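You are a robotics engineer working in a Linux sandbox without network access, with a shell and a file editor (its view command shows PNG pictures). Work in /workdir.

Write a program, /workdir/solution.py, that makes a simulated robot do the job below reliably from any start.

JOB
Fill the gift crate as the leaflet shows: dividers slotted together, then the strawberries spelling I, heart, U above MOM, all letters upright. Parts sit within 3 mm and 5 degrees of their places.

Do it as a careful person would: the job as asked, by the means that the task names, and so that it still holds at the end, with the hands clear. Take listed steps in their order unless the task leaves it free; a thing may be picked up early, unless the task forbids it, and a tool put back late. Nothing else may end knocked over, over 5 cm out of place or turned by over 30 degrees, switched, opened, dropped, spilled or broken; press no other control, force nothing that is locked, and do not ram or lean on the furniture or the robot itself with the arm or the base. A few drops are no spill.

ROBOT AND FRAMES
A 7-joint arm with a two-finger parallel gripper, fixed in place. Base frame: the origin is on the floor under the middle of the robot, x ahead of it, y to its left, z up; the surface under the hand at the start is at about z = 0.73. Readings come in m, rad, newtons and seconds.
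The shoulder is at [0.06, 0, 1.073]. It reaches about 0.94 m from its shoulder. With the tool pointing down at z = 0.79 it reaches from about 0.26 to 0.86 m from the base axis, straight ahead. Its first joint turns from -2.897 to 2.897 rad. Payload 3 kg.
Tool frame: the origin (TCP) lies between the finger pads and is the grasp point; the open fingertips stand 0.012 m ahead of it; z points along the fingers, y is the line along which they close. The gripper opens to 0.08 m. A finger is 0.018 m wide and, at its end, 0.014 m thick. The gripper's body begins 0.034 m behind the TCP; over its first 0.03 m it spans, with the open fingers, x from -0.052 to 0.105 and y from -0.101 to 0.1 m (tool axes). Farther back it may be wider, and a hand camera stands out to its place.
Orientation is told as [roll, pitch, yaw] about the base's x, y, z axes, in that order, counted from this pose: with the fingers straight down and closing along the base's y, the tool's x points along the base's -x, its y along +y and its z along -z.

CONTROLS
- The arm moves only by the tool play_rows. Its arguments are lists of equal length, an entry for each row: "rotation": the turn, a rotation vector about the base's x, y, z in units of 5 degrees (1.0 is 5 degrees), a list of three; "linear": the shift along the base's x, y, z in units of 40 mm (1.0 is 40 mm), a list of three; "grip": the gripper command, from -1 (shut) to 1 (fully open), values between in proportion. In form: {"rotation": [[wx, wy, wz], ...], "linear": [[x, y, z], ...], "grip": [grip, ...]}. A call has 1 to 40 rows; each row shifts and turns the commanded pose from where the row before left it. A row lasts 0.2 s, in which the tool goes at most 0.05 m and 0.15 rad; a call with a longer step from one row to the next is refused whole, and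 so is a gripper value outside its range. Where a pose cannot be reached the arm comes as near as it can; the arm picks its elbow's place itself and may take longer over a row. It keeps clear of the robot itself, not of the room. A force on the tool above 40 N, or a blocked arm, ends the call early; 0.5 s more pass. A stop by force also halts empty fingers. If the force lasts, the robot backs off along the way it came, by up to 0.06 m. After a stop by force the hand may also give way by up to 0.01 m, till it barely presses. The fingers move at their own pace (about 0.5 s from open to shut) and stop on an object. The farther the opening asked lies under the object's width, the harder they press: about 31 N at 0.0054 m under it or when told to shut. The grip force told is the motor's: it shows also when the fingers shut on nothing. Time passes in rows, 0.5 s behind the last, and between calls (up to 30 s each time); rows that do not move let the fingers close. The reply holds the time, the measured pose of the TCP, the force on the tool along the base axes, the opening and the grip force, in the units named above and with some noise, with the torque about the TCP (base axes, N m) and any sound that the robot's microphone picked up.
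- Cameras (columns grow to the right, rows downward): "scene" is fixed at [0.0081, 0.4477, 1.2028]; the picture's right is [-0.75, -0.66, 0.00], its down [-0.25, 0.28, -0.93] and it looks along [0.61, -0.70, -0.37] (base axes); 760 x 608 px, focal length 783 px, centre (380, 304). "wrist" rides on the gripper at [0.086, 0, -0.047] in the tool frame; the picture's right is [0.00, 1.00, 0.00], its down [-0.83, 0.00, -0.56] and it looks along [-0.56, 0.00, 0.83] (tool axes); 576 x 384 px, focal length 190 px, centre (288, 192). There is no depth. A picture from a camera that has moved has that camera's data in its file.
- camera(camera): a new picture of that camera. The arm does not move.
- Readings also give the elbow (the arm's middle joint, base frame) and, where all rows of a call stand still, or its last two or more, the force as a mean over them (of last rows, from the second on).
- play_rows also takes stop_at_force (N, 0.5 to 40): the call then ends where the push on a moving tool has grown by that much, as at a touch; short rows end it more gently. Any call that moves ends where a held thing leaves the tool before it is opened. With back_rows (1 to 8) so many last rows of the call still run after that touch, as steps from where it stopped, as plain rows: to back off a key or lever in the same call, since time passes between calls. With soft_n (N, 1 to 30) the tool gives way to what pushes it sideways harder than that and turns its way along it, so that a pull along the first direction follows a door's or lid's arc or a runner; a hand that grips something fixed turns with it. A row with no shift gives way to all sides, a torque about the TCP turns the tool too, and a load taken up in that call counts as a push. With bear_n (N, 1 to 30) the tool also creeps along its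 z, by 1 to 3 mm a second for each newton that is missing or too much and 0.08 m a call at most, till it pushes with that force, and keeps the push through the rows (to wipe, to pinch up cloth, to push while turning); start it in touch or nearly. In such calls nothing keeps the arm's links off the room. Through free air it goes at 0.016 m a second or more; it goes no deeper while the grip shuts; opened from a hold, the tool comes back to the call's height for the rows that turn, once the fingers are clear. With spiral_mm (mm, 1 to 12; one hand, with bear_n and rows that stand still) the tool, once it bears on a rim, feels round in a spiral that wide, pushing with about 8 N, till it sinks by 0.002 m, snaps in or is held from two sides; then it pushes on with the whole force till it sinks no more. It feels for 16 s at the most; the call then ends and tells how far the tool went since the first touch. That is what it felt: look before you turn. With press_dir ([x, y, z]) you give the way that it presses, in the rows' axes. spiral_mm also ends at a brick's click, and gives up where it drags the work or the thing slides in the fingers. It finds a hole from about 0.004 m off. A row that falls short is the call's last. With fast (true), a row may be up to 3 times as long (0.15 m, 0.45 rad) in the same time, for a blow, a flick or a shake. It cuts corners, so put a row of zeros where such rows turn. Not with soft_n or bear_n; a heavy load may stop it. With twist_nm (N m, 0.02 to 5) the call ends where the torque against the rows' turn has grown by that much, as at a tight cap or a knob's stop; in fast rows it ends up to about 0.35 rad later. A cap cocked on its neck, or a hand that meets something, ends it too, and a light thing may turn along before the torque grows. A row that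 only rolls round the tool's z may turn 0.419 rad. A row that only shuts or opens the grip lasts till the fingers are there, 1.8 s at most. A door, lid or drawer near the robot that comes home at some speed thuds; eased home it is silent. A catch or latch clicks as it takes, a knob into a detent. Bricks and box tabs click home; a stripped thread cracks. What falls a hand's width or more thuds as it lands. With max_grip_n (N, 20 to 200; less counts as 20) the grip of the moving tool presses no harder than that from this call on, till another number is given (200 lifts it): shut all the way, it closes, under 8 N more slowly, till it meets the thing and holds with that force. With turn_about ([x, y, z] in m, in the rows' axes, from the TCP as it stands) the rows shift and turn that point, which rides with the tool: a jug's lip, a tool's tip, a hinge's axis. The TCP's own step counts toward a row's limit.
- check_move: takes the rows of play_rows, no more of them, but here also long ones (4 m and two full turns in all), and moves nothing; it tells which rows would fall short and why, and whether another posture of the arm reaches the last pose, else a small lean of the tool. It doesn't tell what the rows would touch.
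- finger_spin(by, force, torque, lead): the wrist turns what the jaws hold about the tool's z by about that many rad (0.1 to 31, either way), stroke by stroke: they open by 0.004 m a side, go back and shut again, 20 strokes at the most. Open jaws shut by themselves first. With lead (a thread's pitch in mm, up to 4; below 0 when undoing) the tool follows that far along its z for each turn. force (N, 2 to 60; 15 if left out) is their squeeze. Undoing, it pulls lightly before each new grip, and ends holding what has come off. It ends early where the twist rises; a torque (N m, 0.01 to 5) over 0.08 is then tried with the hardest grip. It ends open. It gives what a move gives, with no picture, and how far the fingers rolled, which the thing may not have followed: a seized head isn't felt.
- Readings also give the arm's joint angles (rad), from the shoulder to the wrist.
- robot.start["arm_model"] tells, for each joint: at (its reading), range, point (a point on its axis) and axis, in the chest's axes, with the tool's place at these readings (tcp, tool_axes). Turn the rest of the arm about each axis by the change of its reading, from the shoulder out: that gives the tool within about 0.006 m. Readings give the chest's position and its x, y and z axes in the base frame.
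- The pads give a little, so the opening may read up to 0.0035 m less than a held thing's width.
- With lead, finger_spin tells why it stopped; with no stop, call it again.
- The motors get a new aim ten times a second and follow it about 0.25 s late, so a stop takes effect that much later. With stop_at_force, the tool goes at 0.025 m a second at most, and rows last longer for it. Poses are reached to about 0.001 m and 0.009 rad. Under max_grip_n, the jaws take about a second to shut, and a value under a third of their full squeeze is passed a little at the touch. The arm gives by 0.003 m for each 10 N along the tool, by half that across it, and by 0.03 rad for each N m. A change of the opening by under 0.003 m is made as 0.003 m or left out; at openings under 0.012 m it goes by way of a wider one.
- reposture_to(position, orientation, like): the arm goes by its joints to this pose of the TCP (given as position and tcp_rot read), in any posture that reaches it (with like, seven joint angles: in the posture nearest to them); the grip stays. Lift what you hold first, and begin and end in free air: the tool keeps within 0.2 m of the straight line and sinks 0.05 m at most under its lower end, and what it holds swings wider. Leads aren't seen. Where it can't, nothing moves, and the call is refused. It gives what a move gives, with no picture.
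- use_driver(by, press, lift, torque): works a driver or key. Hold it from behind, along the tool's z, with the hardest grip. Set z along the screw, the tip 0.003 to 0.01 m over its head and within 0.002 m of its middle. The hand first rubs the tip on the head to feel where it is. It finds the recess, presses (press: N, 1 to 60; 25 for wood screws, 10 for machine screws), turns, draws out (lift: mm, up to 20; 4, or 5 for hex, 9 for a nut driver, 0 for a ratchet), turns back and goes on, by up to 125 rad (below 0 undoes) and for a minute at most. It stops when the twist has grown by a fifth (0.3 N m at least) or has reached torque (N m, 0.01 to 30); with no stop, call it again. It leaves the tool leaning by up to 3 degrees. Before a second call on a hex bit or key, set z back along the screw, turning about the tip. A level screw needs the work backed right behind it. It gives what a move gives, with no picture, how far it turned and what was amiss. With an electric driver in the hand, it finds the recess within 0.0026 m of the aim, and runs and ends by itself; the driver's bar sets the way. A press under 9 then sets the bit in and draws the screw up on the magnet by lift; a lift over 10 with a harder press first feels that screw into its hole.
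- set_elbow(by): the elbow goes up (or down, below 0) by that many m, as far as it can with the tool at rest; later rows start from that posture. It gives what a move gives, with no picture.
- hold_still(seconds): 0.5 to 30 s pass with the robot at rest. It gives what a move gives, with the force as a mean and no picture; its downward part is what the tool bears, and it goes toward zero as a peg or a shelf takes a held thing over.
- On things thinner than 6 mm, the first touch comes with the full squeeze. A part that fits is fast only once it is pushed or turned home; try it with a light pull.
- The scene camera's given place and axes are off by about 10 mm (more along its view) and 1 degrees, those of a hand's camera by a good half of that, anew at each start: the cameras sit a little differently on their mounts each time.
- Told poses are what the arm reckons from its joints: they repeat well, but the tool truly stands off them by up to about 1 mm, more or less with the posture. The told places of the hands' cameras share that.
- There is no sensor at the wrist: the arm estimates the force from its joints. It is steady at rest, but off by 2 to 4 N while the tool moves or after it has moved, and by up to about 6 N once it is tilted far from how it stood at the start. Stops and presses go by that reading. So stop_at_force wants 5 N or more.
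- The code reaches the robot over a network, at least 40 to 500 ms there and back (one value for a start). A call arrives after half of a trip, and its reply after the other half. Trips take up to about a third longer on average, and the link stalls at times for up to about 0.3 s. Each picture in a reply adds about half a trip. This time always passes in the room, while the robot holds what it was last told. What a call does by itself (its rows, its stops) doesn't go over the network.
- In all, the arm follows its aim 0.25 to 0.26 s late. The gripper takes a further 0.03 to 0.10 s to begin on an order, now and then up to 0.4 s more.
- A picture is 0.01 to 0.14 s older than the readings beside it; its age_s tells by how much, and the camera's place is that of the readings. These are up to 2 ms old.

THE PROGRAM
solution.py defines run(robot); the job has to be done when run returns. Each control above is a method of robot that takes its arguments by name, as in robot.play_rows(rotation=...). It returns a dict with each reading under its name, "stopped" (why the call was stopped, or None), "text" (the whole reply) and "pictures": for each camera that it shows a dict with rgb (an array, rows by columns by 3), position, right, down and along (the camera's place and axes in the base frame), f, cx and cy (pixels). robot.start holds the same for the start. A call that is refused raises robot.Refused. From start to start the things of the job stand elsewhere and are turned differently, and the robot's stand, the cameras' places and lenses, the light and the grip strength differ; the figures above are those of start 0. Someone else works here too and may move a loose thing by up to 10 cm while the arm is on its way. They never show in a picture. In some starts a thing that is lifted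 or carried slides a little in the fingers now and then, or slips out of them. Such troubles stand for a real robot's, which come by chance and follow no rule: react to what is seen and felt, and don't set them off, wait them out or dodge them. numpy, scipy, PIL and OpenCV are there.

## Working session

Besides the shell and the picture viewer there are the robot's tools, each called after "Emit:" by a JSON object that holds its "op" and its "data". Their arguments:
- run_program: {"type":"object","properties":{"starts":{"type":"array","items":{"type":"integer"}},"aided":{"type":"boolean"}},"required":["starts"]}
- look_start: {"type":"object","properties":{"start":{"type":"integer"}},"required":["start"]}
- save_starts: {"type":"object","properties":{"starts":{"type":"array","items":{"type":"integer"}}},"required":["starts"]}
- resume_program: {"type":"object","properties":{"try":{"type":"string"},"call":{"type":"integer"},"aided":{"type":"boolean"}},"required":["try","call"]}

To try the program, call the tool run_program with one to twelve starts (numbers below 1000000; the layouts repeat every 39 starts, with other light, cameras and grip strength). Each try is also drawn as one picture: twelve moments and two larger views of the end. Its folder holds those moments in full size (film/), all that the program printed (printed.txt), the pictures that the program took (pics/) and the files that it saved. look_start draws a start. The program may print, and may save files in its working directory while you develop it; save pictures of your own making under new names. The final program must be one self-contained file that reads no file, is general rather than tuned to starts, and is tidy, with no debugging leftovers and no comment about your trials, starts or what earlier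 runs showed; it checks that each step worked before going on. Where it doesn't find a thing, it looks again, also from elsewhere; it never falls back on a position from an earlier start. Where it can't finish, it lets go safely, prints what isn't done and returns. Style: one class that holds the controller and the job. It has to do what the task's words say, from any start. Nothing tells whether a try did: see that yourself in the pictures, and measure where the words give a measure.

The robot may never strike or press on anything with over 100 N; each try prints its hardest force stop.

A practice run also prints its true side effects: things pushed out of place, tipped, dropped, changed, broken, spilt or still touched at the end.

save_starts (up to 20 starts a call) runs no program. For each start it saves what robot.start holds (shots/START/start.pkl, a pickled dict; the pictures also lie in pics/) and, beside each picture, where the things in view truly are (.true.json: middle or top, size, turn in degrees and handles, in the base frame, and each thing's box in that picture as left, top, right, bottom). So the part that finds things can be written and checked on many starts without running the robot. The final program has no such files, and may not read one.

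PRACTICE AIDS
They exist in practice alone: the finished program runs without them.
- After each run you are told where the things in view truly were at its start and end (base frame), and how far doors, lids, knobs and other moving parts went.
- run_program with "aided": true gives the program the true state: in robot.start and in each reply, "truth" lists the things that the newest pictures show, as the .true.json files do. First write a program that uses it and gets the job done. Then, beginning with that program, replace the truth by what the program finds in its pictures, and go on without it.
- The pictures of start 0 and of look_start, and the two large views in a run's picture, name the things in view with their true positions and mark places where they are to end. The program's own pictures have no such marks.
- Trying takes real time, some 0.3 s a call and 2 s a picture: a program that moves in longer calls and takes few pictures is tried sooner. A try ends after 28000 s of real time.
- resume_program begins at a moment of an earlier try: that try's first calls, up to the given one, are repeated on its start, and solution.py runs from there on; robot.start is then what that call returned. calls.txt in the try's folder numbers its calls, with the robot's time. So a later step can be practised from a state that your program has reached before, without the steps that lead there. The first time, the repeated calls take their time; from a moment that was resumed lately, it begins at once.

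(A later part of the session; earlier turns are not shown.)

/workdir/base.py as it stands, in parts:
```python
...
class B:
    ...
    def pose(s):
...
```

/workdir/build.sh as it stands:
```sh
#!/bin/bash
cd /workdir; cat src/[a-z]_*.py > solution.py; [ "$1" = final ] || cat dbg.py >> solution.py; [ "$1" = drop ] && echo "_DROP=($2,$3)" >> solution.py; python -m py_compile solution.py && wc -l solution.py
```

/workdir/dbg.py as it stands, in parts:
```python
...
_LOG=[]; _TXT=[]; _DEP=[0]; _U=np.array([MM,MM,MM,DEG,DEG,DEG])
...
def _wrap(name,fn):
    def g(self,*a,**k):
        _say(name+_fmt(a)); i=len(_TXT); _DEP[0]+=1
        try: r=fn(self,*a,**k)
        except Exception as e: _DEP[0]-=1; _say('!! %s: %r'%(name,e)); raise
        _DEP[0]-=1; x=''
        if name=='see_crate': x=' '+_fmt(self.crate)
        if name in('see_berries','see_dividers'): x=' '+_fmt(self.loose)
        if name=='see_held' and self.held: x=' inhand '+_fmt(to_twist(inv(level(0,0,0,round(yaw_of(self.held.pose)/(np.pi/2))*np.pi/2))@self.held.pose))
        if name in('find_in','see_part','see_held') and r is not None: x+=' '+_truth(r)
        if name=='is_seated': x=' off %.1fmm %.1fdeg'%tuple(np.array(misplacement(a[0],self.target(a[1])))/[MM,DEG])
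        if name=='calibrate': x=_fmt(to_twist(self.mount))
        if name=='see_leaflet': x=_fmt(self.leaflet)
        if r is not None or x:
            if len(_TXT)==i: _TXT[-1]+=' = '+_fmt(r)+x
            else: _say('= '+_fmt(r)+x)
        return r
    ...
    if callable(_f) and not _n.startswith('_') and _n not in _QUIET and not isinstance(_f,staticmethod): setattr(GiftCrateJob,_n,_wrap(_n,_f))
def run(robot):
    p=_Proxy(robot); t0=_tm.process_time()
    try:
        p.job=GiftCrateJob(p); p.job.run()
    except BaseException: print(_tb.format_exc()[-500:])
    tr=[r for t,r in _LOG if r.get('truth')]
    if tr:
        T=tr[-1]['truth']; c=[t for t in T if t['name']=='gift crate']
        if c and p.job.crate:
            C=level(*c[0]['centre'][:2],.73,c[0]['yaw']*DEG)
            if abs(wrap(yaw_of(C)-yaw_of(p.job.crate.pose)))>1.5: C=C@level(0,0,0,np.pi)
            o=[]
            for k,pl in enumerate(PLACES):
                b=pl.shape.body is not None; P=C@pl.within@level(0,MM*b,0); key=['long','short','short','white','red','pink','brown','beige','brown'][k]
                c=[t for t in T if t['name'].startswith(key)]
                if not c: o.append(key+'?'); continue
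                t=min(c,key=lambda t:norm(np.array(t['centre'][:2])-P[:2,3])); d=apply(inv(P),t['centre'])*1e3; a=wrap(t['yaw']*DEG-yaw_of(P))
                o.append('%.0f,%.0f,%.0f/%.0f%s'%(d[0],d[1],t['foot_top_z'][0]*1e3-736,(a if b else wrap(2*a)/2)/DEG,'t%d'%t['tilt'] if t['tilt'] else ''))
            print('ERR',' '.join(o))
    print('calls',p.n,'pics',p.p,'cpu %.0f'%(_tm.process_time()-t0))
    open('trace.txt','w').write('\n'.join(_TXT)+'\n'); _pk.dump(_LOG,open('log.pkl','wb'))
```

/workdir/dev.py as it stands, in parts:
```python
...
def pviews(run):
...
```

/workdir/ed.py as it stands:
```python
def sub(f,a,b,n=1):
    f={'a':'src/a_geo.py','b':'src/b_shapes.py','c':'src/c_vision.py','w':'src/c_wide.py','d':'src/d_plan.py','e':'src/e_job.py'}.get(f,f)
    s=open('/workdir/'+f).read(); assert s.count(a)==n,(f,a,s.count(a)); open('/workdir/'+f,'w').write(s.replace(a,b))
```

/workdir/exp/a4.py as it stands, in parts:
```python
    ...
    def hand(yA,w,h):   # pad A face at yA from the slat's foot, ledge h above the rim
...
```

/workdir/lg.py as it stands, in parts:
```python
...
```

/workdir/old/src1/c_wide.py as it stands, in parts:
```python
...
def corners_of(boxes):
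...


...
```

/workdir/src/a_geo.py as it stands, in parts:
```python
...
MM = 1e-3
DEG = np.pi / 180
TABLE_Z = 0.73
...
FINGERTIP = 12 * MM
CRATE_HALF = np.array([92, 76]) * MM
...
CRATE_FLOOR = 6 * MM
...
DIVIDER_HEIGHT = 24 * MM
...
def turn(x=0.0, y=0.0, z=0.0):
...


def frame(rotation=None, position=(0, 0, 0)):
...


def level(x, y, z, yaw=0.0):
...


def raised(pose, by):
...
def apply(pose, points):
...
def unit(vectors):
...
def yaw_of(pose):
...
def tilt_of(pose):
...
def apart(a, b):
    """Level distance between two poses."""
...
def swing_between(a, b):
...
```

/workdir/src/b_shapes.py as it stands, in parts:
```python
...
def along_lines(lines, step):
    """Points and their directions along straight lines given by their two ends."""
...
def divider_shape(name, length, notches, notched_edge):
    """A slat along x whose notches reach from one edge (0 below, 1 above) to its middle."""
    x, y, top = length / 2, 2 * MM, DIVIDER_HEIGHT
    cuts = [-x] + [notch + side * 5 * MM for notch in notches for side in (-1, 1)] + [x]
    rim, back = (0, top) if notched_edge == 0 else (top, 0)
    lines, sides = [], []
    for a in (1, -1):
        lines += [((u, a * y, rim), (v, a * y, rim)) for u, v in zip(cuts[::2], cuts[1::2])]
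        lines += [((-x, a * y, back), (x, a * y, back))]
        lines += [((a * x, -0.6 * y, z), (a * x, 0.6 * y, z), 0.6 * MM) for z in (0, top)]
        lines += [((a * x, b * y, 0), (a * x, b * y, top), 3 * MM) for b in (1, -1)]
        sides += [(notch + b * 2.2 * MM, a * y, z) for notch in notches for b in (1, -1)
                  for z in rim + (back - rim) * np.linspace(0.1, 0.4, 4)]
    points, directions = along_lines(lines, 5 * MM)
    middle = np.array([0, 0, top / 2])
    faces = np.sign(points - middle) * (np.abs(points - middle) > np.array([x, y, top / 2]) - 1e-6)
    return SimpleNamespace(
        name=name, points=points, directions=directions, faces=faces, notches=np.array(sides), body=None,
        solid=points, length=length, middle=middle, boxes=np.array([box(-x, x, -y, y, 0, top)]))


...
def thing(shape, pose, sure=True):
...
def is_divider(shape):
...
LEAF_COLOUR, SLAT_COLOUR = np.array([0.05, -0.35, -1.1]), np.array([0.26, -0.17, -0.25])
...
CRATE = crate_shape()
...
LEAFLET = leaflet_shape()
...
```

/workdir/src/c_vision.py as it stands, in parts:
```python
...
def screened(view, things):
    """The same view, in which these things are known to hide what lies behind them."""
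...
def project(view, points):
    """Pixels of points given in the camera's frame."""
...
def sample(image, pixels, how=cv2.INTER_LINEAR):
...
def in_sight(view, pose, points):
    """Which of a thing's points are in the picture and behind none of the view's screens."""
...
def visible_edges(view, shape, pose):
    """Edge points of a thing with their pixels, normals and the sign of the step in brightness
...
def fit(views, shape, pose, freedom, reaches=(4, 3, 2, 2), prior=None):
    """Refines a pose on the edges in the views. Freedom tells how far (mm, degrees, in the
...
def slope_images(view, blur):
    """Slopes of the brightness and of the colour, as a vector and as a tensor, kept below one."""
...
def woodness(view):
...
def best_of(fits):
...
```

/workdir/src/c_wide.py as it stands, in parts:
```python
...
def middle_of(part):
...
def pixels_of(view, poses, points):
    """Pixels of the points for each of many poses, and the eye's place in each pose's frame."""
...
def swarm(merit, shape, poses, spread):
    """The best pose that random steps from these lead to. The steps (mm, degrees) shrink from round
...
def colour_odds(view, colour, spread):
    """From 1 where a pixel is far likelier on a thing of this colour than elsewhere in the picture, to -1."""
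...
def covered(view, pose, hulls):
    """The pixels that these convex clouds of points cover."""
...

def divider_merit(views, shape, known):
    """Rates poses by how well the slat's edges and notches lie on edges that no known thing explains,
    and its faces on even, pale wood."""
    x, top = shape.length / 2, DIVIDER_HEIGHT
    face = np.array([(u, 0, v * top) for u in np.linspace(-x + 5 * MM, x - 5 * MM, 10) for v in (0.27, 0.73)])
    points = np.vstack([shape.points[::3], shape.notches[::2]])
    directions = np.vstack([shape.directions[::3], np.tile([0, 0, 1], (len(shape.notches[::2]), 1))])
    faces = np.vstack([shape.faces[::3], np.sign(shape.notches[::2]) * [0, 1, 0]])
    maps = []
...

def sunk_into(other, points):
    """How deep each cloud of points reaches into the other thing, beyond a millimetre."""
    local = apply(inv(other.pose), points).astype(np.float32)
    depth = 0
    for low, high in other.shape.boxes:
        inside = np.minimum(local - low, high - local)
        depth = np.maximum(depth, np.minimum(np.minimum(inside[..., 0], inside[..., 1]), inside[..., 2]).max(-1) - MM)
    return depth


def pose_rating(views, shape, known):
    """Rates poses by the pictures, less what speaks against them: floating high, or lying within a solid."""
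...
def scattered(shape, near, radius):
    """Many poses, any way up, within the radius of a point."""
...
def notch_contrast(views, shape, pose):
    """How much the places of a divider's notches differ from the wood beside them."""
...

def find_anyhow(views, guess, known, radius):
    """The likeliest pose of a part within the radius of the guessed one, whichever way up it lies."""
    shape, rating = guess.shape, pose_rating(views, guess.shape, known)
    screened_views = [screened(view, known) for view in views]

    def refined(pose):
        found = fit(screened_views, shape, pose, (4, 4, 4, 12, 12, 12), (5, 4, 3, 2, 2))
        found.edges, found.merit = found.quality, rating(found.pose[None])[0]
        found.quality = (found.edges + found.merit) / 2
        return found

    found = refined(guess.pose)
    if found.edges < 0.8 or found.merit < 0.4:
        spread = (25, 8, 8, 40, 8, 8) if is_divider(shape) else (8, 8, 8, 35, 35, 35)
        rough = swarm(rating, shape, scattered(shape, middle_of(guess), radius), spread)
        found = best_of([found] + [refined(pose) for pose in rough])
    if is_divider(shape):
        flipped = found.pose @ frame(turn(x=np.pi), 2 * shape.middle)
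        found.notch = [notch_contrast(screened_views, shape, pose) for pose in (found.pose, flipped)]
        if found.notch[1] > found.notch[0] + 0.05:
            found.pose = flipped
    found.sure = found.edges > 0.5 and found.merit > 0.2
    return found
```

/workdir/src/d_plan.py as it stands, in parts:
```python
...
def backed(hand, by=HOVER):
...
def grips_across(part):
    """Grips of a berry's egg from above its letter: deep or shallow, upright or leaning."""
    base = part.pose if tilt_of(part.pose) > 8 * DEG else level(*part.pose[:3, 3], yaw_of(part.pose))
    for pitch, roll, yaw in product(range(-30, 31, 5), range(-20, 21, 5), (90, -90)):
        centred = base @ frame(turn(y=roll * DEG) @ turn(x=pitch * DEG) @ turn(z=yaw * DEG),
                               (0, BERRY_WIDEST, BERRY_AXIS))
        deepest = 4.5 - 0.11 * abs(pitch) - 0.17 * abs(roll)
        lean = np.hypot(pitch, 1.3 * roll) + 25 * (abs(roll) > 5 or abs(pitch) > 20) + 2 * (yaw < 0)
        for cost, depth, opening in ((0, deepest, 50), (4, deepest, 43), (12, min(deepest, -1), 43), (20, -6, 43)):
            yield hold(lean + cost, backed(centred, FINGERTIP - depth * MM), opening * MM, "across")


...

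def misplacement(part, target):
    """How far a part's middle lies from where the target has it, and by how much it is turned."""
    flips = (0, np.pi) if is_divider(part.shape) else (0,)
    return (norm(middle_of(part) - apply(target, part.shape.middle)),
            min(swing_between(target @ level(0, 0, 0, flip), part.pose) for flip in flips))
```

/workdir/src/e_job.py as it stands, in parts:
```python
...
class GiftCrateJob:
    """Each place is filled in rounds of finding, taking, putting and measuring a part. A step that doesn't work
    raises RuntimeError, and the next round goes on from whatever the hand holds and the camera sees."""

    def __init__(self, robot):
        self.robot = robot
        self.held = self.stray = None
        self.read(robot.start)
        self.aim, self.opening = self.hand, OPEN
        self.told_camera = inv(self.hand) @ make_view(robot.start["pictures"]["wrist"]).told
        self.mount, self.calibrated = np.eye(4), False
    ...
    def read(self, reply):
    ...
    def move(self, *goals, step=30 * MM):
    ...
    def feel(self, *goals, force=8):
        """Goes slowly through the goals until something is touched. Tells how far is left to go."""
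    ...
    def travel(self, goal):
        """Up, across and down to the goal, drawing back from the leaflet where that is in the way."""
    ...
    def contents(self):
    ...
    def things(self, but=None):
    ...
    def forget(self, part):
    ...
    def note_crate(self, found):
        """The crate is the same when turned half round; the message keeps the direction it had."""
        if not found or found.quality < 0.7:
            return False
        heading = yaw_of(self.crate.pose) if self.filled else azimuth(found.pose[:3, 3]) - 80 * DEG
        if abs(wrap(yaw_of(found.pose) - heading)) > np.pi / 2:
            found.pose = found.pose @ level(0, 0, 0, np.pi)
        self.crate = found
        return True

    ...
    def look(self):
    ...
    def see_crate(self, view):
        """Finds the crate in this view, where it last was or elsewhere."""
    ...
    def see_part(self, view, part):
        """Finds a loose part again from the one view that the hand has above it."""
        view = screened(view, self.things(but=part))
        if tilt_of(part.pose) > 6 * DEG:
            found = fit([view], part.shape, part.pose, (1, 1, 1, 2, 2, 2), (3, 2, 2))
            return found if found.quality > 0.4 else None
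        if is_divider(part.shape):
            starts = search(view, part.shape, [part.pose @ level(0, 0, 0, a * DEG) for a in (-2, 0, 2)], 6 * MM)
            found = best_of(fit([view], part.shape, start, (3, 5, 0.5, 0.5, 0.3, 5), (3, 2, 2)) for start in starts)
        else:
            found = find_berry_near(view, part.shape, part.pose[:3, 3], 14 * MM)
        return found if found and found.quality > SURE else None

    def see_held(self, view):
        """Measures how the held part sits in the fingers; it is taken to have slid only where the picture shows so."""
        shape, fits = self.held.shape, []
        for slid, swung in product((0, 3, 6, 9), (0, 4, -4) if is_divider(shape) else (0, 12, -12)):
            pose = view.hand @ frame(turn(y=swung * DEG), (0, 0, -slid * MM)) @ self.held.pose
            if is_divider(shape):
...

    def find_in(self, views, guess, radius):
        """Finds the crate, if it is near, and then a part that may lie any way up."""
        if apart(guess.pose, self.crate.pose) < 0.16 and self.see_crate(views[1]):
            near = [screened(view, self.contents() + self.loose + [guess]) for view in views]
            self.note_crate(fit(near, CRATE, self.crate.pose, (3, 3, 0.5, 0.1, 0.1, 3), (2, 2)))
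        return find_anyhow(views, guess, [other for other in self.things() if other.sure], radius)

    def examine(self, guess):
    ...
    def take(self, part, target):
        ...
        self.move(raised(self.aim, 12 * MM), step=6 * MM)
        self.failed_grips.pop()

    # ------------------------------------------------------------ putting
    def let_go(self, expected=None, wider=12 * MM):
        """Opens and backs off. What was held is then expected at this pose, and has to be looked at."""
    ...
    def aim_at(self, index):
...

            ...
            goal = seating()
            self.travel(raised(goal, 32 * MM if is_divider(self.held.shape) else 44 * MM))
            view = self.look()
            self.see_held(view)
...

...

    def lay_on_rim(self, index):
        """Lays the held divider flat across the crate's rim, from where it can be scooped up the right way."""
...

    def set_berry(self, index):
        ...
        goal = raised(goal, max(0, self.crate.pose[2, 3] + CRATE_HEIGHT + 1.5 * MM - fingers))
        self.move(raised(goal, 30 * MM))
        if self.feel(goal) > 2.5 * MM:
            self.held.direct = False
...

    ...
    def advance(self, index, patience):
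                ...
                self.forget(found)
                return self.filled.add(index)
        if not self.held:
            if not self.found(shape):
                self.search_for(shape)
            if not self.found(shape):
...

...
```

```bash
cd /workdir; cat > tr.sh <<'E'
#!/bin/bash
# tr.sh RUN FROM COUNT : condensed trace
grep -v "PIC\|play_rows.*\]  *$\|look_around\|= (view\|^ *= view\|^ *feel\|^ *settle" runs/$1/trace.txt | sed 's/divider/div/g; s/(view, view, view), //; s/view, //; s/  / /g; s/the commanded pose.*//' | tail -n +${2:-1} | head -${3:-40} | cut -c1-${4:-190}
E
chmod +x tr.sh; ./tr.sh 019_start0 12 42
```

```text
     see_crate(view) = True crate<588.3 -117.9 729.8 y-178.1 t0.1> q0.93
   = Noneleaflet<771.5 -89.4 730.0 y-82.6 t0.0>
   see_table()
  search_for(long div)
   locate_crate()
    see_crate(view) = True crate<588.5 -117.9 729.8 y-178.1 t0.1> q0.93
   see_divs(view) = None (long div<663.1 82.8 738.0 y95.1 t0.1> q0.88, short div<623.2 78.9 738.0 y95.0 t0.1> q0.81, short div<583.4 75.2 737.9 y95.0 t0.1> q0.83)
   see_divs(view) = None (long div<663.1 81.7 738.4 y94.9 t0.0> q0.84, short div<623.2 78.2 738.3 y94.9 t0.0> q0.85, short div<583.5 74.5 738.3 y95.0 t0.1> q0.94)
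  take(long div<663.1 81.7 738.4 y94.9 t0.0> q0.84, <588.5 -117.9 735.8 y-178.1 t0.1>)
   plan_grip(long div<663.1 81.7 738.4 y94.9 t0.0> q0.84, <588.5 -117.9 735.8 y-178.1 t0.1>) = faces c0 o22 <663.3 78.7 762.4 y94.9 t0.0>
   see_part(long div<663.1 81.7 738.4 y94.9 t0.0> q0.84) = long div<663.4 81.2 738.6 y95.0 t0.5> q1.00 TRUTH d[0.3, 0.2, 0.6] tilt0 dyaw-0
   plan_grip(long div<663.4 81.2 738.6 y95.0 t0.5> q0.84, <588.5 -117.9 735.8 y-178.1 t0.1>) = faces c0 o22 <663.5 78.1 762.6 y95.0 t0.5>
   = 0.0002
  insert_div(0)
   aim_at(0)
    see_held(view) = long div<589.5 -118.2 767.3 y2.4 t0.4> q0.89 inhand [3.9, -0.3, -24.3, 0.1, 0.4, 0.2] TRUTH d[-0.4, -0.2, 0.3] tilt0 dyaw0
    see_crate(view) = True crate<588.1 -118.3 729.9 y-178.1 t0.1> q0.87
   = <584.0 -118.2 760.1 y1.7 t0.5>
    #33 t74 play_rows rows 15 -> [586.1, -118.5, 760.8] y1.7 w3.2 gf31 F[-0.0, 0.0, -0.0] stopped in row 15: the force on the tool changed by as much 
   = 0.0017
   let_go(<588.1 -118.4 735.9 y1.9 t0.1>)
  examine(long div<588.1 -118.4 735.9 y1.9 t0.1>)
   find_in(long div<588.1 -118.4 735.9 y1.9 t0.1>, 0.0300)
    see_crate(view) = True crate<591.2 -118.1 729.8 y-178.1 t0.2> q0.94
   = long div<586.4 -118.3 736.3 y-178.0 t0.5> q0.57 e0.87 m0.26 n0.08/0.04 TRUTH d[-3.6, 0.6, 0.3] tilt0 dyaw-0
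  = long div<586.4 -118.3 736.3 y-178.0 t0.5> q0.57 e0.87 m0.26 n0.08/0.04
  is_seated(long div<586.4 -118.3 736.3 y-178.0 t0.5> q0.57 e0.87 m0.26 n0.08/0.04, 0, 0.8333) = False off 4.7mm 0.4deg
  take(long div<586.4 -118.3 736.3 y-178.0 t0.5> q0.57 e0.87 m0.26 n0.08/0.04, <591.1 -118.0 735.9 y-178.1 t0.1>)
   plan_grip(long div<586.4 -118.3 736.3 y-178.0 t0.5> q0.57 e0.87 m0.26 n0.08/0.04, <591.1 -118.0 735.9 y-178.1 t0.1>) = faces c0 o22 <583.4 -118.6 760.3 y2.0 t0.5>
   see_part(long div<586.4 -118.3 736.3 y-178.0 t0.5> q0.57 e0.87 m0.26 n0.08/0.04) = long div<589.9 -118.3 736.5 y-178.1 t0.5> q1.00 TRUTH d[-0.1, 0.6, 0.5] tilt0 dyaw-0
   plan_grip(long div<589.9 -118.3 736.5 y-178.1 t0.5> q0.57 e0.87 m0.26 n0.08/0.04, <591.1 -118.0 735.9 y-178.1 t0.1>) = faces c0 o22 <586.9 -118.6 760.5 y1.9 t0.5>
   = 0.0008
  insert_div(0)
   aim_at(0)
    see_held(view) = long div<590.8 -118.8 768.3 y-177.9 t0.3> q0.94 inhand [-3.1, 0.3, -24.7, 0.0, -0.6, 0.2] TRUTH d[-0.1, 0.2, 0.3] tilt0 dyaw0
    see_crate(view) = True crate<590.7 -118.4 730.1 y-178.0 t0.2> q0.87
   = <587.4 -118.3 760.7 y1.8 t0.7>
    #52 t113 play_rows rows 15 -> [589.8, -118.8, 761.4] y1.8 w3.2 gf31 F[1.0, 1.0, 1.0] stopped in row 15: the force on the tool changed by as much 
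   = 0.0017
   let_go(<590.7 -118.4 736.1 y-178.0 t0.2>)
  examine(long div<590.7 -118.4 736.1 y-178.0 t0.2>)
   find_in(long div<590.7 -118.4 736.1 y-178.0 t0.2>, 0.0300)
```

```bash
cd /workdir; cat > tr.sh <<'E'
#!/bin/bash
# tr.sh RUN FROM COUNT : condensed trace
python - "$@" <<'P'
import sys,re
run=sys.argv[1]; a=int(sys.argv[2]); n=int(sys.argv[3]); out=[]; pic=0; call=0
for l in open(f'/workdir/runs/{run}/trace.txt'):
    l=l.strip(); m=re.match(r'#(\d+)',l)
    if m: call=m[1]
    if 'PIC' in l: pic=l.split()[-1]; continue
    if m and ('stopped' not in l and 'DEV' not in l and 'REACH' not in l or 'changed by' in l): continue
    if re.match(r'(look_around|= \(?view|feel|settle|examine|find_in|aim_at|let_go|take|locate_crate|see_table|back_off|= <|= True$|see_leaflet|= Noneleaf)',l): continue
    if l.startswith('see_crate') and 'True' in l and len(sys.argv)<5: continue
    if l.startswith('= ') and 'TRUTH' not in l and '<' in l: continue
    if l.startswith('!!') and out and out[-1].split(': ')[-1]==l[:150].split(': ')[-1]: continue
    l=re.sub(r'^(plan_grip|see_part|is_seated|see_held|see_crate)\(.*?\) = ',r'\1 ',l); l=re.sub(r'(\d)\.\d(?=[ >])',r'\1',l).replace(' divider','').replace('berry ','').replace('RuntimeError','')
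    if l.startswith('see_berries') or l.startswith('see_div'): l=re.sub(r' y-?\d+ t\d+>','>',l).replace('(view) = None','')
    out.append(f'{call}/{pic} '+l[:150])
print(len(out)); print('\n'.join(out[a:a+n]))
P
E
./tr.sh 019_start1 14 50; ./tr.sh 019_start3 14 30 c
```

```text
188
33/12 = 0.0021
41/15 = long<625 -89 736 y21 t0> q0.61 e0.99 m0.23 n0.25/0.07 TRUTH d[-0.8, -0.4, 0.3] tilt0 dyaw-1
41/15 is_seated True off 0.4mm 0.5deg
41/15 fill(1)
41/15 plan_grip faces c0 o22 <583 190 762 y118 t0>
43/16 see_part short<590 174 738 y118 t0> q0.99 TRUTH d[-1.1, -1.0, 0.7] tilt0 dyaw0
43/16 plan_grip faces c1 o22 <583 189 762 y118 t0>
46/16 = 0.0010
48/16 insert_divider(1)
50/17 see_held short<649 -78 767 y111 t0> q0.90 inhand [-17.2, -0.3, -25.0, 0.1, 0.4, -0.2] TRUTH d[-1.2, 0.2, 0.7] tilt1 dyaw0
52/17 = 0.0016
60/20 = short<648 -77 736 y111 t0> q0.41 e0.93 m-0.11 n0.00/0.00 TRUTH d[-0.2, -0.5, 0.2] tilt0 dyaw-1
60/20 search_for(short, [0.651, -0.079, 0.748])
66/23 see_dividers (short<651 208 737> q0.71, short<626 193 737> q0.96)
66/23 plan_grip faces c6 o22 <618 208 761 y118 t0>
68/24 see_part short<625 192 738 y118 t0> q0.86 TRUTH d[0.1, -0.5, 0.3] tilt0 dyaw-1
68/24 plan_grip faces c2 o22 <617 207 762 y118 t0>
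71/24 = -0.0003
73/24 insert_divider(1)
75/25 see_held short<647 -76 768 y111 t0> q0.97 inhand [-17.3, -0.4, -23.4, -0.1, 0.1, -0.2] TRUTH d[-0.5, -0.3, 1.4] tilt0 dyaw0
77/25 = 0.0262
85/28 = short<646 -75 763 y-67 t7> q0.41 e0.49 m0.34 n0.16/0.04 TRUTH d[-0.7, -0.7, 2.9] tilt0 dyaw0
85/28 search_for(short, [0.649, -0.075, 0.775])
91/31 see_dividers (short<651 208 737> q0.71)
91/31 = short<652 -72 761 y-68 t11> q0.57 e0.80 m0.34 n0.02/0.01 TRUTH d[1.8, 1.2, 0.8] tilt0 dyaw-0
97/34 = short<651 -72 760 y-68 t8> q0.46 e0.76 m0.15 n0.05/0.01 TRUTH d[1.4, 0.7, 0.5] tilt0 dyaw-0
103/37 see_dividers (short<651 208 737> q0.71)
109/40 = short<593 -17 731 y-158 t8> q0.41 e0.69 m0.12 n0.00/0.01 TRUTH d[-56.6, 59.3, -4.4] tilt0 dyaw90
115/43 see_dividers (short<651 208 737> q0.71)
115/43 = short<649 -74 760 y111 t3> q0.57 e0.83 m0.31 n0.08/0.01 TRUTH d[0.5, -0.4, 0.4] tilt0 dyaw-0
121/46 = short<647 -74 760 y-68 t0> q0.49 e0.83 m0.16 n0.02/0.14 TRUTH d[-0.2, -0.4, 0.2] tilt0 dyaw-0
127/49 see_dividers (short<651 208 737> q0.71)
139/55 see_dividers (short<651 208 737> q0.71)
145/58 = short<537 -119 736 y-68 t5> q0.32 e0.74 m-0.10 n0.01/0.00 TRUTH d[-110.9, -44.2, -0.0] tilt0 dyaw-0
151/61 see_dividers (short<651 208 737> q0.71)
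163/67 see_dividers (short<651 208 737> q0.71)
175/73 see_dividers (short<651 208 737> q0.71)
181/76 = short<629 -160 766 y23 t155> q0.25 e0.52 m-0.03 n0.05/0.05 TRUTH d[-18.0, -89.5, 7.2] tilt0 dyaw90
187/79 see_dividers (short<651 208 737> q0.71)
193/82 = short<541 -131 763 y-147 t169> q0.19 e0.49 m-0.12 n0.08/0.06 TRUTH d[-109.9, -55.5, 3.2] tilt0 dyaw5
193/82 plan_grip faces c0 o22 <643 223 761 y118 t0>
195/83 see_part(view, short<651 208 737 y118 t0> q0.71)
195/83 !! take: ('it is no longer where it was')
201/86 search_for(short, [0.652, 0.208, 0.75])
207/89 see_dividers ()
213/92 = short<647 -74 760 y-68 t0> q0.56 e0.86 m0.26 n0.04/0.04 TRUTH d[-0.5, -0.3, 0.6] tilt0 dyaw-0
219/95 see_dividers (short<647 -74 760> q0.56 e0.86 m0.26 n0.04/0.04)
225/98 = short<592 -17 730 y21 t11> q0.31 e0.52 m0.10 n0.00/0.00 TRUTH d[-57.1, 59.3, -6.2] tilt0 dyaw90
231/101 see_dividers (short<647 -74 760> q0.56 e0.86 m0.26 n0.04/0.04)
231/101 = short<634 -174 738 y-158 t30> q0.27 e0.73 m-0.19 n0.01/0.01 TRUTH d[-17.1, -93.4, 0.6] tilt0 dyaw90
306
27/11 = 0.0002
29/11 insert_divider(0)
31/12 see_held long<491 395 767 y47 t0> q0.99 inhand [3.0, -0.3, -24.6, 0.1, 0.2, 0.1] TRUTH d[-1.0, -1.2, 0.6] tilt0 dyaw-0
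31/12 see_crate True crate<491 396 729 y47 t0> q0.90
33/12 = 0.0010
41/15 see_crate True crate<492 398 729 y47 t0> q0.90
41/15 = long<496 403 735 y47 t1> q0.56 e0.85 m0.27 n0.14/0.08 TRUTH d[4.0, 4.9, -0.3] tilt0 dyaw-0
41/15 is_seated False off 6.0mm 0.9deg
41/15 plan_grip faces c0 o22 <495 400 759 y47 t1>
43/16 see_part long<493 398 735 y47 t1> q0.93 TRUTH d[0.4, 0.7, -0.3] tilt0 dyaw-0
43/16 plan_grip faces c0 o22 <491 396 759 y47 t1>
46/16 = 0.0003
48/16 insert_divider(0)
50/17 see_held long<492 397 767 y47 t0> q0.93 inhand [1.8, -0.2, -24.3, -0.0, -0.1, 0.1] TRUTH d[-0.8, -0.1, -0.2] tilt1 dyaw0
50/17 see_crate True crate<492 398 729 y47 t0> q0.86
52/17 = 0.0011
60/20 see_crate True crate<491 396 729 y47 t0> q0.92
60/20 = long<491 396 735 y47 t0> q0.57 e0.95 m0.19 n0.27/0.11 TRUTH d[-0.8, -0.6, -0.1] tilt0 dyaw-0
60/20 search_for(long, [0.493, 0.398, 0.748])
66/23 see_dividers (short<339 613 737> q0.83, short<316 580 737> q0.75)
66/23 see_crate True crate<491 396 729 y47 t0> q0.94
66/23 = long<495 401 735 y47 t0> q0.58 e0.88 m0.29 n0.07/0.05 TRUTH d[3.7, 4.0, -0.3] tilt0 dyaw-0
72/26 see_crate True crate<491 396 729 y47 t0> q0.93
72/26 = long<495 400 735 y47 t0> q0.56 e0.84 m0.27 n0.12/0.06 TRUTH d[3.3, 3.8, -0.3] tilt0 dyaw-0
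72/26 plan_grip faces c0 o22 <493 398 759 y47 t0>
74/27 see_part long<491 396 736 y47 t0> q1.00 TRUTH d[-0.9, -0.8, 0.1] tilt0 dyaw-0
74/27 plan_grip faces c0 o22 <489 393 760 y47 t0>
77/27 = -0.0011
79/27 insert_divider(0)
81/28 see_held long<491 396 767 y47 t0> q0.97 inhand [2.5, -0.3, -23.4, 0.1, 0.2, 0.1] TRUTH d[-0.0, -0.9, 0.0] tilt0 dyaw-0
```

```bash
cd /workdir; ./tr.sh 019_start3 0 400 | grep -n "slipped\|not found" | head -3; python - <<'E'
from dev import *
last=None
for k,v in enumerate(pviews('019_start3')):
    o=[(t['name'][:5],t['centre'],t['yaw'],t['tilt']) for t in v.truth if t['name'][:3] in('gif','red')]
    if len(o)==2 and (last is None or max(norm(np.subtract(a[1],b[1])) for a,b in zip(o,last))>.008): print(k,o,v.hand[:3,3].round(3)); last=o
for run in ('019_start0','019_start1','019_start2'):
  last=None
  for k,v in enumerate(pviews(run)):
    o=[(t['centre'],t['yaw']) for t in v.truth if t['name'][:3] in('gif',)]
    if o and (last is None or norm(np.subtract(o[0][0],last[0][0]))>.008): print(run,k,o)
    last=o or last
E
```

```text
66:137/47 !! locate_crate: ('the crate was not found')
67:137/47 !! aim_at: ('the crate was not found')
68:137/47 !! insert_divider: ('the crate was not found')
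0 [('gift ', [0.492, 0.396, 0.745], -132.0, 0), ('red h', [0.606, 0.305, 0.753], -80.0, 0)] [0.471 0.368 0.95 ]
38 [('gift ', [0.498, 0.392, 0.776], -132.0, 3), ('red h', [0.606, 0.305, 0.753], -80.0, 0)] [0.462 0.386 0.792]
39 [('gift ', [0.467, 0.334, 0.933], 133.0, 2), ('red h', [0.606, 0.305, 0.753], -80.0, 0)] [0.464 0.37  0.95 ]
40 [('gift ', [0.347, 0.542, 0.932], 154.0, 3), ('red h', [0.606, 0.305, 0.753], -80.0, 0)] [0.332 0.574 0.95 ]
41 [('gift ', [0.496, 0.361, 0.931], 133.0, 3), ('red h', [0.606, 0.305, 0.753], -80.0, 0)] [0.494 0.397 0.949]
42 [('gift ', [0.251, 0.399, 0.931], 158.0, 3), ('red h', [0.606, 0.305, 0.753], -80.0, 0)] [0.233 0.43  0.949]
43 [('gift ', [0.371, 0.247, 0.93], 133.0, 3), ('red h', [0.606, 0.305, 0.753], -80.0, 0)] [0.368 0.283 0.949]
44 [('gift ', [0.235, 0.599, 0.93], 166.0, 3), ('red h', [0.606, 0.305, 0.753], -80.0, 0)] [0.213 0.627 0.949]
45 [('gift ', [0.419, 0.608, 0.929], 152.0, 3), ('red h', [0.606, 0.305, 0.753], -80.0, 0)] [0.405 0.641 0.95 ]
46 [('gift ', [0.644, 0.186, 0.929], 110.0, 3), ('red h', [0.606, 0.305, 0.753], -80.0, 0)] [0.656 0.22  0.949]
47 [('gift ', [0.489, 0.101, 0.928], 107.0, 3), ('red h', [0.606, 0.305, 0.753], -80.0, 0)] [0.502 0.134 0.95 ]
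48 [('gift ', [0.498, 0.393, 0.77], -132.0, 3), ('red h', [0.606, 0.305, 0.753], -80.0, 0)] [0.462 0.386 0.792]
49 [('gift ', [0.466, 0.335, 0.927], 133.0, 3), ('red h', [0.606, 0.305, 0.753], -80.0, 0)] [0.464 0.37  0.95 ]
50 [('gift ', [0.347, 0.541, 0.927], 154.0, 4), ('red h', [0.606, 0.305, 0.753], -80.0, 0)] [0.331 0.574 0.95 ]
51 [('gift ', [0.496, 0.361, 0.927], 132.0, 4), ('red h', [0.606, 0.305, 0.753], -80.0, 0)] [0.494 0.397 0.95 ]
52 [('gift ', [0.25, 0.399, 0.926], 158.0, 4), ('red h', [0.606, 0.305, 0.753], -80.0, 0)] [0.233 0.43  0.95 ]
53 [('gift ', [0.37, 0.247, 0.925], 133.0, 4), ('red h', [0.606, 0.305, 0.753], -80.0, 0)] [0.368 0.282 0.95 ]
54 [('gift ', [0.235, 0.601, 0.925], 166.0, 4), ('red h', [0.606, 0.305, 0.753], -80.0, 0)] [0.214 0.629 0.95 ]
55 [('gift ', [0.419, 0.609, 0.924], 152.0, 4), ('red h', [0.606, 0.305, 0.753], -80.0, 0)] [0.405 0.642 0.95 ]
56 [('gift ', [0.644, 0.186, 0.924], 110.0, 4), ('red h', [0.606, 0.305, 0.753], -80.0, 0)] [0.655 0.22  0.95 ]
57 [('gift ', [0.489, 0.102, 0.923], 107.0, 4), ('red h', [0.606, 0.305, 0.753], -80.0, 0)] [0.503 0.135 0.949]
58 [('gift ', [0.496, 0.393, 0.763], -131.0, 6), ('red h', [0.606, 0.305, 0.753], -80.0, 0)] [0.462 0.385 0.792]
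59 [('gift ', [0.467, 0.334, 0.923], 133.0, 5), ('red h', [0.606, 0.305, 0.753], -80.0, 0)] [0.464 0.369 0.95 ]
60 [('gift ', [0.346, 0.541, 0.922], 155.0, 5), ('red h', [0.606, 0.305, 0.753], -80.0, 0)] [0.331 0.573 0.95 ]
61 [('gift ', [0.495, 0.361, 0.922], 133.0, 5), ('red h', [0.606, 0.305, 0.753], -80.0, 0)] [0.493 0.396 0.95 ]
62 [('gift ', [0.249, 0.397, 0.921], 158.0, 5), ('red h', [0.606, 0.305, 0.753], -80.0, 0)] [0.232 0.428 0.95 ]
63 [('gift ', [0.37, 0.246, 0.92], 133.0, 6), ('red h', [0.606, 0.305, 0.753], -80.0, 0)] [0.368 0.282 0.95 ]
64 [('gift ', [0.234, 0.6, 0.919], 166.0, 6), ('red h', [0.606, 0.305, 0.753], -80.0, 0)] [0.213 0.628 0.95 ]
65 [('gift ', [0.419, 0.609, 0.918], 152.0, 7), ('red h', [0.606, 0.305, 0.753], -80.0, 0)] [0.406 0.641 0.95 ]
66 [('gift ', [0.645, 0.187, 0.917], 111.0, 8), ('red h', [0.606, 0.305, 0.753], -80.0, 0)] [0.656 0.219 0.95 ]
67 [('gift ', [0.49, 0.103, 0.915], 107.0, 9), ('red h', [0.606, 0.305, 0.753], -80.0, 0)] [0.504 0.134 0.95 ]
68 [('gift ', [0.501, 0.326, 0.752], -155.0, 4), ('red h', [0.659, 0.325, 0.753], -117.0, 0)] [0.461 0.387 0.792]
019_start0 0 [([0.587, -0.119, 0.745], 2.0)]
019_start1 0 [([0.626, -0.089, 0.745], -158.0)]
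019_start2 0 [([0.571, 0.357, 0.745], 45.0)]
019_start2 2 [([0.471, 0.348, 0.745], 46.0)]
019_start2 44 [([0.432, 0.305, 0.764], -135.0)]
019_start2 45 [([0.428, 0.309, 0.745], -134.0)]
```

```bash
cd /workdir; ./tr.sh 019_start2 0 400 | awk '/fill\(3\)/{p=1} p' | grep -v "plan_grip across c[0-9] \|= -\?0.00\|set_berry" | cut -c1-150 | head -60
```

```text
280/85 fill(3)
280/85 search_for(I)
282/86 see_berries (heart<603 188 730> q0.90, M<813 232 732> q0.85, M<703 239 732> q0.76, I<803 124 731> q0.56, O<870 185 730> q0.31)
284/87 see_berries (I<798 129 733> q0.97, M<807 235 734> q0.97, M<699 243 734> q0.95, U<758 286 734> q0.93, O<857 185 732> q0.80, heart<603 188 730> q
286/88 see_part I<798 130 735 y-32 t1> q0.86 TRUTH d[-1.2, -0.4, 1.8] tilt0 dyaw-1
293/89 see_held I<358 286 777 y45 t2> q0.68 inhand [0.7, -6.7, -28.7, 2.3, -1.9, 0.5] TRUTH d[-0.8, -0.6, 0.8] tilt3 dyaw-1
303/92 = I<360 284 736 y43 t1> q0.79 e0.88 m0.69 TRUTH d[-0.3, -0.3, 0.9] tilt0 dyaw-1
303/92 is_seated False off 2.1mm 1.8deg
303/92 plan_grip across c27 o43 <355 290 774 y133 t0>
305/93 see_part I<360 284 738 y44 t2> q0.75 TRUTH d[-0.1, -0.8, 2.1] tilt0 dyaw-1
305/93 plan_grip across c24 o43 <354 289 775 y134 t0>
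312/94 see_held I<357 285 778 y46 t1> q0.76 inhand [0.6, -7.1, -39.0, 1.1, -0.2, 1.1] TRUTH d[-0.7, 0.2, 0.5] tilt2 dyaw0
322/97 = I<358 284 736 y44 t1> q0.78 e0.88 m0.68 TRUTH d[0.6, -0.0, 0.5] tilt0 dyaw-1
322/97 is_seated True off 0.8mm 1.3deg
322/97 fill(4)
324/98 see_part heart<605 189 731 y32 t0> q0.80 TRUTH d[0.7, -0.8, 1.7] tilt0 dyaw-1
331/99 see_held heart<395 324 780 y44 t4> q0.66 inhand [-0.0, -6.1, -26.3, 3.9, 1.1, -0.1] TRUTH d[-0.6, -0.1, 1.7] tilt0 dyaw-1
341/102 = heart<399 322 737 y45 t0> q0.73 e0.92 m0.54 TRUTH d[-0.4, 0.5, 1.1] tilt0 dyaw-1
341/102 is_seated False off 2.8mm 0.7deg
341/102 plan_grip across c26 o43 <393 328 774 y135 t0>
343/103 see_part heart<399 322 738 y45 t0> q0.81 TRUTH d[0.1, -0.1, 2.2] tilt0 dyaw-0
343/103 plan_grip across c23 o43 <394 327 775 y135 t0>
348/103 #348 t792 play_rows rows 4 -> [393.7, 327.9, 787.6] y136 w0 gf0 F[-2.0, 1.0, 0.0] stopped in row 4: the held thing left the tool; the commande
348/103 !! take: ('it slipped out of the fingers')
350/103 search_for(heart, [0.4, 0.322, 0.767])
356/106 see_berries (heart<400 322 735> q0.94, M<705 238 731> q0.80, M<815 230 732> q0.78, U<766 283 731> q0.60, O<857 185 732> q0.80)
356/106 plan_grip across c57 o43 <394 328 772 y-44 t0>
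358/107 see_part heart<400 322 736 y46 t0> q0.89 TRUTH d[0.5, 0.1, 0.4] tilt0 dyaw-1
358/107 plan_grip across c31 o43 <394 327 774 y-43 t0>
365/108 see_held heart<397 324 777 y46 t3> q0.73 inhand [-0.8, -8.2, -40.0, 0.1, 3.9, 1.6] TRUTH d[1.4, -0.2, 0.4] tilt5 dyaw3
375/111 = heart<397 324 736 y41 t0> q0.71 e0.90 m0.53 TRUTH d[0.5, 0.6, 0.9] tilt0 dyaw-1
375/111 is_seated True off 0.7mm 4.0deg
375/111 fill(5)
377/112 see_part U<757 286 735 y-38 t0> q0.93 TRUTH d[-0.8, -0.3, 2.3] tilt0 dyaw-1
379/113 see_part U<757 285 735 y-38 t0> q0.88 TRUTH d[-1.0, -0.4, 2.7] tilt0 dyaw-0
386/114 see_held U<435 364 780 y45 t1> q0.68 inhand [-0.5, -6.9, -27.5, 0.9, 1.8, 1.0] TRUTH d[-1.1, -0.3, 1.1] tilt0 dyaw-0
396/117 = U<438 363 736 y42 t1> q0.85 e0.88 m0.83 TRUTH d[0.3, 0.5, 1.8] tilt0 dyaw-1
396/117 is_seated True off 1.6mm 2.3deg
396/117 fill(6)
398/118 see_part M<698 241 735 y125 t0> q0.86 TRUTH d[-0.0, 1.0, 1.6] tilt0 dyaw-0
405/119 see_held M<404 236 779 y44 t0> q0.72 inhand [-0.0, -7.8, -26.6, 1.1, 0.5, 0.3] TRUTH d[-0.0, -0.6, -0.1] tilt1 dyaw-0
415/122 = M<407 236 737 y44 t1> q0.84 e0.89 m0.79 TRUTH d[0.5, -0.1, 0.9] tilt0 dyaw-1
415/122 is_seated True off 1.4mm 1.7deg
415/122 fill(7)
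415/122 plan_grip across c17 o50 <859 191 761 y65 t11>
417/123 see_part O<855 185 734 y-23 t0> q0.88 TRUTH d[0.3, -0.4, 0.7] tilt0 dyaw0
417/123 plan_grip across c16 o43 <857 191 763 y66 t11>
424/124 see_held O<450 272 779 y47 t8> q0.46 inhand [-0.8, -15.5, -27.2, -18.6, 7.1, 2.7] TRUTH d[0.8, 0.4, -0.8] tilt0 dyaw-6
434/127 = O<445 277 736 y50 t0> q0.72 e0.90 m0.53 TRUTH d[0.1, -0.1, 0.6] tilt0 dyaw-1
434/127 is_seated False off 1.3mm 5.1deg
434/127 plan_grip across c27 o43 <438 282 774 y140 t0>
436/128 see_part O<444 277 737 y50 t1> q0.66 TRUTH d[0.3, -0.3, 1.4] tilt0 dyaw-0
436/128 plan_grip across c25 o43 <438 282 774 y140 t0>
443/129 see_held O<446 276 778 y44 t3> q0.58 inhand [0.6, -7.8, -39.8, -2.7, -0.5, -0.4] TRUTH d[-0.6, -0.1, -0.7] tilt1 dyaw-1
453/132 = O<446 276 736 y44 t0> q0.70 e0.89 m0.51 TRUTH d[0.6, 0.7, 0.6] tilt0 dyaw-1
453/132 is_seated True off 1.7mm 0.5deg
453/132 fill(8)
455/133 see_part M<806 235 735 y-59 t0> q0.91 TRUTH d[-0.5, 0.0, 1.7] tilt0 dyaw-1
457/134 see_part M<806 235 735 y-58 t0> q0.90 TRUTH d[-0.9, 0.3, 1.8] tilt0 dyaw-0
462/134 #462 t1024 play_rows rows 4 -> [815.7, 241.2, 785.1] y31 w0 gf19 F[0.0, -1.0, 1.0] stopped in row 4: the held thing left the tool; the command
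```

```bash
cd /workdir; python - <<'E'
from ed import sub
sub('b','''        sides += [(notch + b * 2.2 * MM, a * y, z) for notch in notches for b in (1, -1)
                  for z in rim + (back - rim) * np.linspace(0.1, 0.4, 4)]
    points, directions = along_lines(lines, 5 * MM)
''','''        sides += [((notch + b * 2.2 * MM, a * y, 0.85 * rim + 0.15 * back),
                   (notch + b * 2.2 * MM, a * y, 0.55 * rim + 0.45 * back), 2.4 * MM)
                  for notch in notches for b in (1, -1)]
    points, directions = along_lines(lines + sides, 5 * MM)
''')
sub('b','notches=np.array(sides), body=None,\n        solid=points,','notches=along_lines(sides, MM)[0],\n        body=None, solid=points,')
s=open('src/c_wide.py').read()
a=s.index('def divider_merit'); b=s.index('def sunk_into')
s=s[:a]+'''def known_edges(view, known):
    """The pixels that lie on the straight edges of known things, or on the leaflet."""
    mask = np.zeros(view.light.shape, np.uint8)
    for other in known:
        if other.shape is LEAFLET:
            mask |= covered(view, other.pose, corners_of(other.shape.boxes))
        elif other.shape.body is None:
            _, pixels, normals, _ = visible_edges(view, other.shape, other.pose)
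            ends = pixels[:, None] + np.array([[-4], [4]]) * (normals[:, None, ::-1] * [1, -1])
            cv2.polylines(mask, np.round(ends).astype(np.int32), False, 1, 2)
    return mask


def face_points(shape):
    x = shape.length / 2 - 5 * MM
    return np.array([(u, 0, v * DIVIDER_HEIGHT) for u in np.linspace(-x, x, 10) for v in (0.27, 0.73)])


def divider_merit(views, shape, known):
    """Rates poses by how well the slat's edges lie on edges that no known thing explains, and its faces on
    even, pale wood."""
    points, directions, faces, face = shape.points[::3], shape.directions[::3], shape.faces[::3], face_points(shape)
    maps = []
    for view in views:
        tensor = slope_images(view, 1.3)[1]
        pale = colour_odds(view, SLAT_COLOUR, (0.045, 0.06, 0.45)) - 0.5 * norm(tensor, axis=2)
        for other in known:
            if is_divider(other.shape) or other.shape is LEAFLET:
                pale[covered(view, other.pose, corners_of(other.shape.boxes))] = -0.3
        maps.append((tensor * (1 - 0.8 * known_edges(view, known)[..., None].astype(np.float32)), pale))

    def merit(poses):
        total = 0
        for view, (tensor, pale) in zip(views, maps):
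            pixels, eyes = pixels_of(view, poses, np.vstack([points, points + MM * directions, face]))
            pixels, ahead, inside = np.split(pixels, [len(points), 2 * len(points)], axis=1)
            facing = sum((eyes[:, None, k] - points[:, k]) * faces[:, k] > 0 for k in range(3)) > 0
            tx, ty = unit(ahead - pixels).transpose(2, 0, 1)
            along = (sample(tensor, pixels) * np.dstack([ty * ty - tx * tx, -2 * tx * ty])).sum(2)
            total += 0.7 * (along * facing).sum(1) / np.maximum(facing.sum(1), 1) + 0.3 * sample(pale, inside).mean(1)
        return total / len(views)
    return merit


'''+s[b:]
s=s[:s.index('def find_anyhow')]+'''def divider_judge(views, shape, known):
    """Fits a divider, and judges it by those of its edges that are its own and by whether its faces are wood."""
    masks, face = [known_edges(view, known) for view in views], face_points(shape)

    def judged(pose):
        found = fit(views, shape, pose, (4, 4, 4, 12, 12, 12), (5, 4, 3, 2, 2))
        own = np.concatenate([mask[tuple(np.clip(match.pixels.round(), 0, view.size - 1).astype(int).T[::-1])] == 0
                              for view, mask, match in zip(views, masks, found.matches)])
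        wood = np.concatenate([sample(woodness(view), project(view, apply(inv(view.pose) @ found.pose, face)))
                               [in_sight(view, found.pose, face)] for view in views])
        found.edges = found.good[own].sum() / max(own.sum(), 0.65 * len(own), 90)
        found.merit = wood.sum() / max(len(wood), 10)
        found.quality = found.edges * min(1, found.merit / 0.7)
        found.sure = found.quality > 0.62
        return found
    return judged


def berry_judge(views, shape, rating):
    """Fits a berry, and judges it by its edges and its colours."""
    def judged(pose):
        found = fit(views, shape, pose, (4, 4, 4, 12, 12, 12), (5, 4, 3, 2, 2))
        found.edges, found.merit = found.quality, rating(found.pose[None])[0]
        found.quality = 0.65 * found.edges + 0.35 * found.merit
        found.sure = found.edges > 0.5 and found.merit > 0.2
        return found
    return judged


def find_anyhow(views, guess, known, radius):
    """The likeliest pose of a part within the radius of the guessed one, whichever way up it lies."""
    shape, divider = guess.shape, is_divider(guess.shape)
    rating = pose_rating(views, shape, known)
    views = [screened(view, known) for view in views]
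    judged = divider_judge(views, shape, known) if divider else berry_judge(views, shape, rating)
    found = judged(guess.pose)
    if found.quality < 0.72:
        spread = (25, 8, 8, 40, 8, 8) if divider else (8, 8, 8, 35, 35, 35)
        rough = swarm(rating, shape, scattered(shape, middle_of(guess), radius), spread)
        found = best_of([found] + [judged(pose) for pose in rough])
    if divider:
        flipped = found.pose @ frame(turn(x=np.pi), 2 * shape.middle)
        found.notch = [notch_contrast(views, shape, pose) + 0.03 * pose[2, 2] for pose in (found.pose, flipped)]
        if found.notch[1] > found.notch[0]:
            notch = found.notch
            found = judged(flipped)
            found.notch = notch
    return found
'''
open('src/c_wide.py','w').write(s)
sub('d','(20, -6, 43)','(20, -5.5, 43)')
sub('d','''def misplacement(part, target):
    """How far a part's middle lies from where the target has it, and by how much it is turned."""
    flips = (0, np.pi) if is_divider(part.shape) else (0,)
    return (norm(middle_of(part) - apply(target, part.shape.middle)),
            min(swing_between(target @ level(0, 0, 0, flip), part.pose) for flip in flips))
''','''def misplacement(part, target):
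    """How far a part's middle lies from where the target has it, and by how much it is turned. The ends of a
    divider are hidden in their slots, where it can't lie much off lengthwise."""
    shift, flips = apply(inv(target), middle_of(part)) - part.shape.middle, (0,)
    if is_divider(part.shape):
        shift[0], flips = max(0, abs(shift[0]) - 5 * MM), (0, np.pi)
    return norm(shift), min(swing_between(target @ level(0, 0, 0, flip), part.pose) for flip in flips)


def divider_feet(part, target):
    """Where the two ends of a divider's foot are in its target's frame."""
    return apply(inv(target) @ part.pose, [(side * part.shape.length / 2, 0, 0) for side in (-1, 1)])


def is_in_slots(part, target):
    feet = divider_feet(part, target)
    return (tilt_of(part.pose) < 12 * DEG and abs(feet[:, 0].sum()) < 12 * MM
            and (np.abs(feet[:, 1]) < 3.5 * MM).all() and (feet[:, 2] < DIVIDER_HEIGHT - 5 * MM).all())


def is_over(pose, crate):
    return (np.abs(apply(inv(crate), pose[:3, 3])[:2]) < CRATE_HALF).all()
''')
sub('e','''        if not found or found.quality < 0.7:
            return False
''','''        if not found or found.quality < 0.7 or (self.calibrated and abs(found.pose[2, 3] - TABLE_Z) > 5 * MM):
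            return False
''')
sub('e','''        if tilt_of(part.pose) > 6 * DEG:
            found = fit([view], part.shape, part.pose, (1, 1, 1, 2, 2, 2), (3, 2, 2))
            return found if found.quality > 0.4 else None
''','''        if hasattr(part, "edges"):
            found = fit([view], part.shape, part.pose, (1, 1, 1, 2, 2, 2), (3, 2, 2))
            return part if found.quality > 0.4 and norm(middle_of(found) - middle_of(part)) < 5 * MM else None
''')
sub('e','''        shape, fits = self.held.shape, []
''','''        shape, fits, view = self.held.shape, [], screened(view, [self.crate] + self.contents())
''')
sub('e','''        if apart(guess.pose, self.crate.pose) < 0.16 and self.see_crate(views[1]):
            near = [screened(view, self.contents() + self.loose + [guess]) for view in views]
            self.note_crate(fit(near, CRATE, self.crate.pose, (3, 3, 0.5, 0.1, 0.1, 3), (2, 2)))
        return find_anyhow(views, guess, [other for other in self.things() if other.sure], radius)
''','''        before = self.crate.pose
        if apart(guess.pose, before) < 0.16 and self.see_crate(views[1]):
            near = [screened(view, self.contents() + self.loose + [guess]) for view in views]
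            self.note_crate(fit(near, CRATE, self.crate.pose, (3, 3, 0.5, 0.1, 0.1, 3), (2, 2)))
            if is_over(guess.pose, before):
                guess = thing(guess.shape, self.crate.pose @ inv(before) @ guess.pose)
        known = [other for other in self.things() if other.sure]
        found = find_anyhow(views, guess, known, radius)
        within = inv(self.crate.pose) @ found.pose
        if not is_divider(found.shape) and tilt_of(within) < 4 * DEG and abs(within[2, 3] - CRATE_FLOOR) < 2.5 * MM \\
                and is_over(found.pose, self.crate.pose):
            standing = self.crate.pose @ level(*within[:2, 3], CRATE_FLOOR, yaw_of(within))
            found.pose = fit([screened(view, known) for view in views], found.shape, standing,
                             (3, 3, 0.01, 0.01, 0.01, 5), (2, 2)).pose
        return found
''')
sub('e','''        self.failed_grips.pop()
''','''        if way.kind == "faces" and is_over(part.pose, self.crate.pose) and not self.see_crate(self.look()):
            self.feel(way.hand)
            self.let_go()
            raise RuntimeError("the crate came up with it")
        self.failed_grips.pop()
''')
sub('e','''            self.travel(raised(goal, 32 * MM if is_divider(self.held.shape) else 44 * MM))
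''','''            if is_divider(self.held.shape):
                self.travel(raised(goal, 32 * MM))
            elif apart(self.aim, goal) > 10 * MM or swing_between(self.aim, goal) > 12 * DEG:
                self.travel(raised(goal, 44 * MM))
''')
sub('e','''        self.move(raised(goal, 30 * MM))
        if self.feel(goal)''','''        self.move(raised(goal, np.clip((self.aim - goal)[2, 3], 0, 30 * MM)))
        if self.feel(goal)''')
sub('e','''    def lay_on_rim(self, index):''','''    def press_home(self, part, index):
        """Pushes a divider that stands in its slots down with the shut fingers, nearer to its higher end."""
        target = self.target(index)
        low, high = divider_feet(part, target)[np.argsort(divider_feet(part, target)[:, 2])]
        along = 0.6 * high[0] * (high[2] - low[2] > 3 * MM)
        hand = min((target @ level(along, 0, DIVIDER_HEIGHT + FINGERTIP, flip) for flip in (0, np.pi)), key=wrist_strain)
        self.forget(part)
        self.stray, self.opening = thing(part.shape, target), 0.0
        self.travel(raised(hand, 25 * MM))
        self.feel(raised(hand, -3 * MM), force=22)
        self.move(backed(hand), step=15 * MM)

    def lay_on_rim(self, index):''')
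sub('e','''                return self.filled.add(index)
''','''                return self.filled.add(index)
            elif found.shape is shape and is_divider(shape) and is_in_slots(found, self.target(index)):
                return self.press_home(found, index)
''')
sub('dbg.py',"def run(robot):","""_fa=find_anyhow
def find_anyhow(views,guess,known,radius):
    f=_fa(views,guess,known,radius)
    _LOG.append(('find',dict(pic=sum(t=='pic' for t,r in _LOG),guess=(guess.shape.name,guess.pose),known=[(k.shape.name,k.pose) for k in known],radius=radius,pose=f.pose))); return f
def run(robot):""")
sub('dbg.py',"        if name=='calibrate'","""        if name=='is_seated':
            w=inv(self.target(a[1]))@a[0].pose; x+=' rel %s'%np.r_[w[:3,3]*1e3,yaw_of(w)/DEG].round(1).tolist()
        if name=='calibrate'""")
E
./build.sh drop 0.45 0.0
```

```text
1848 solution.py
```

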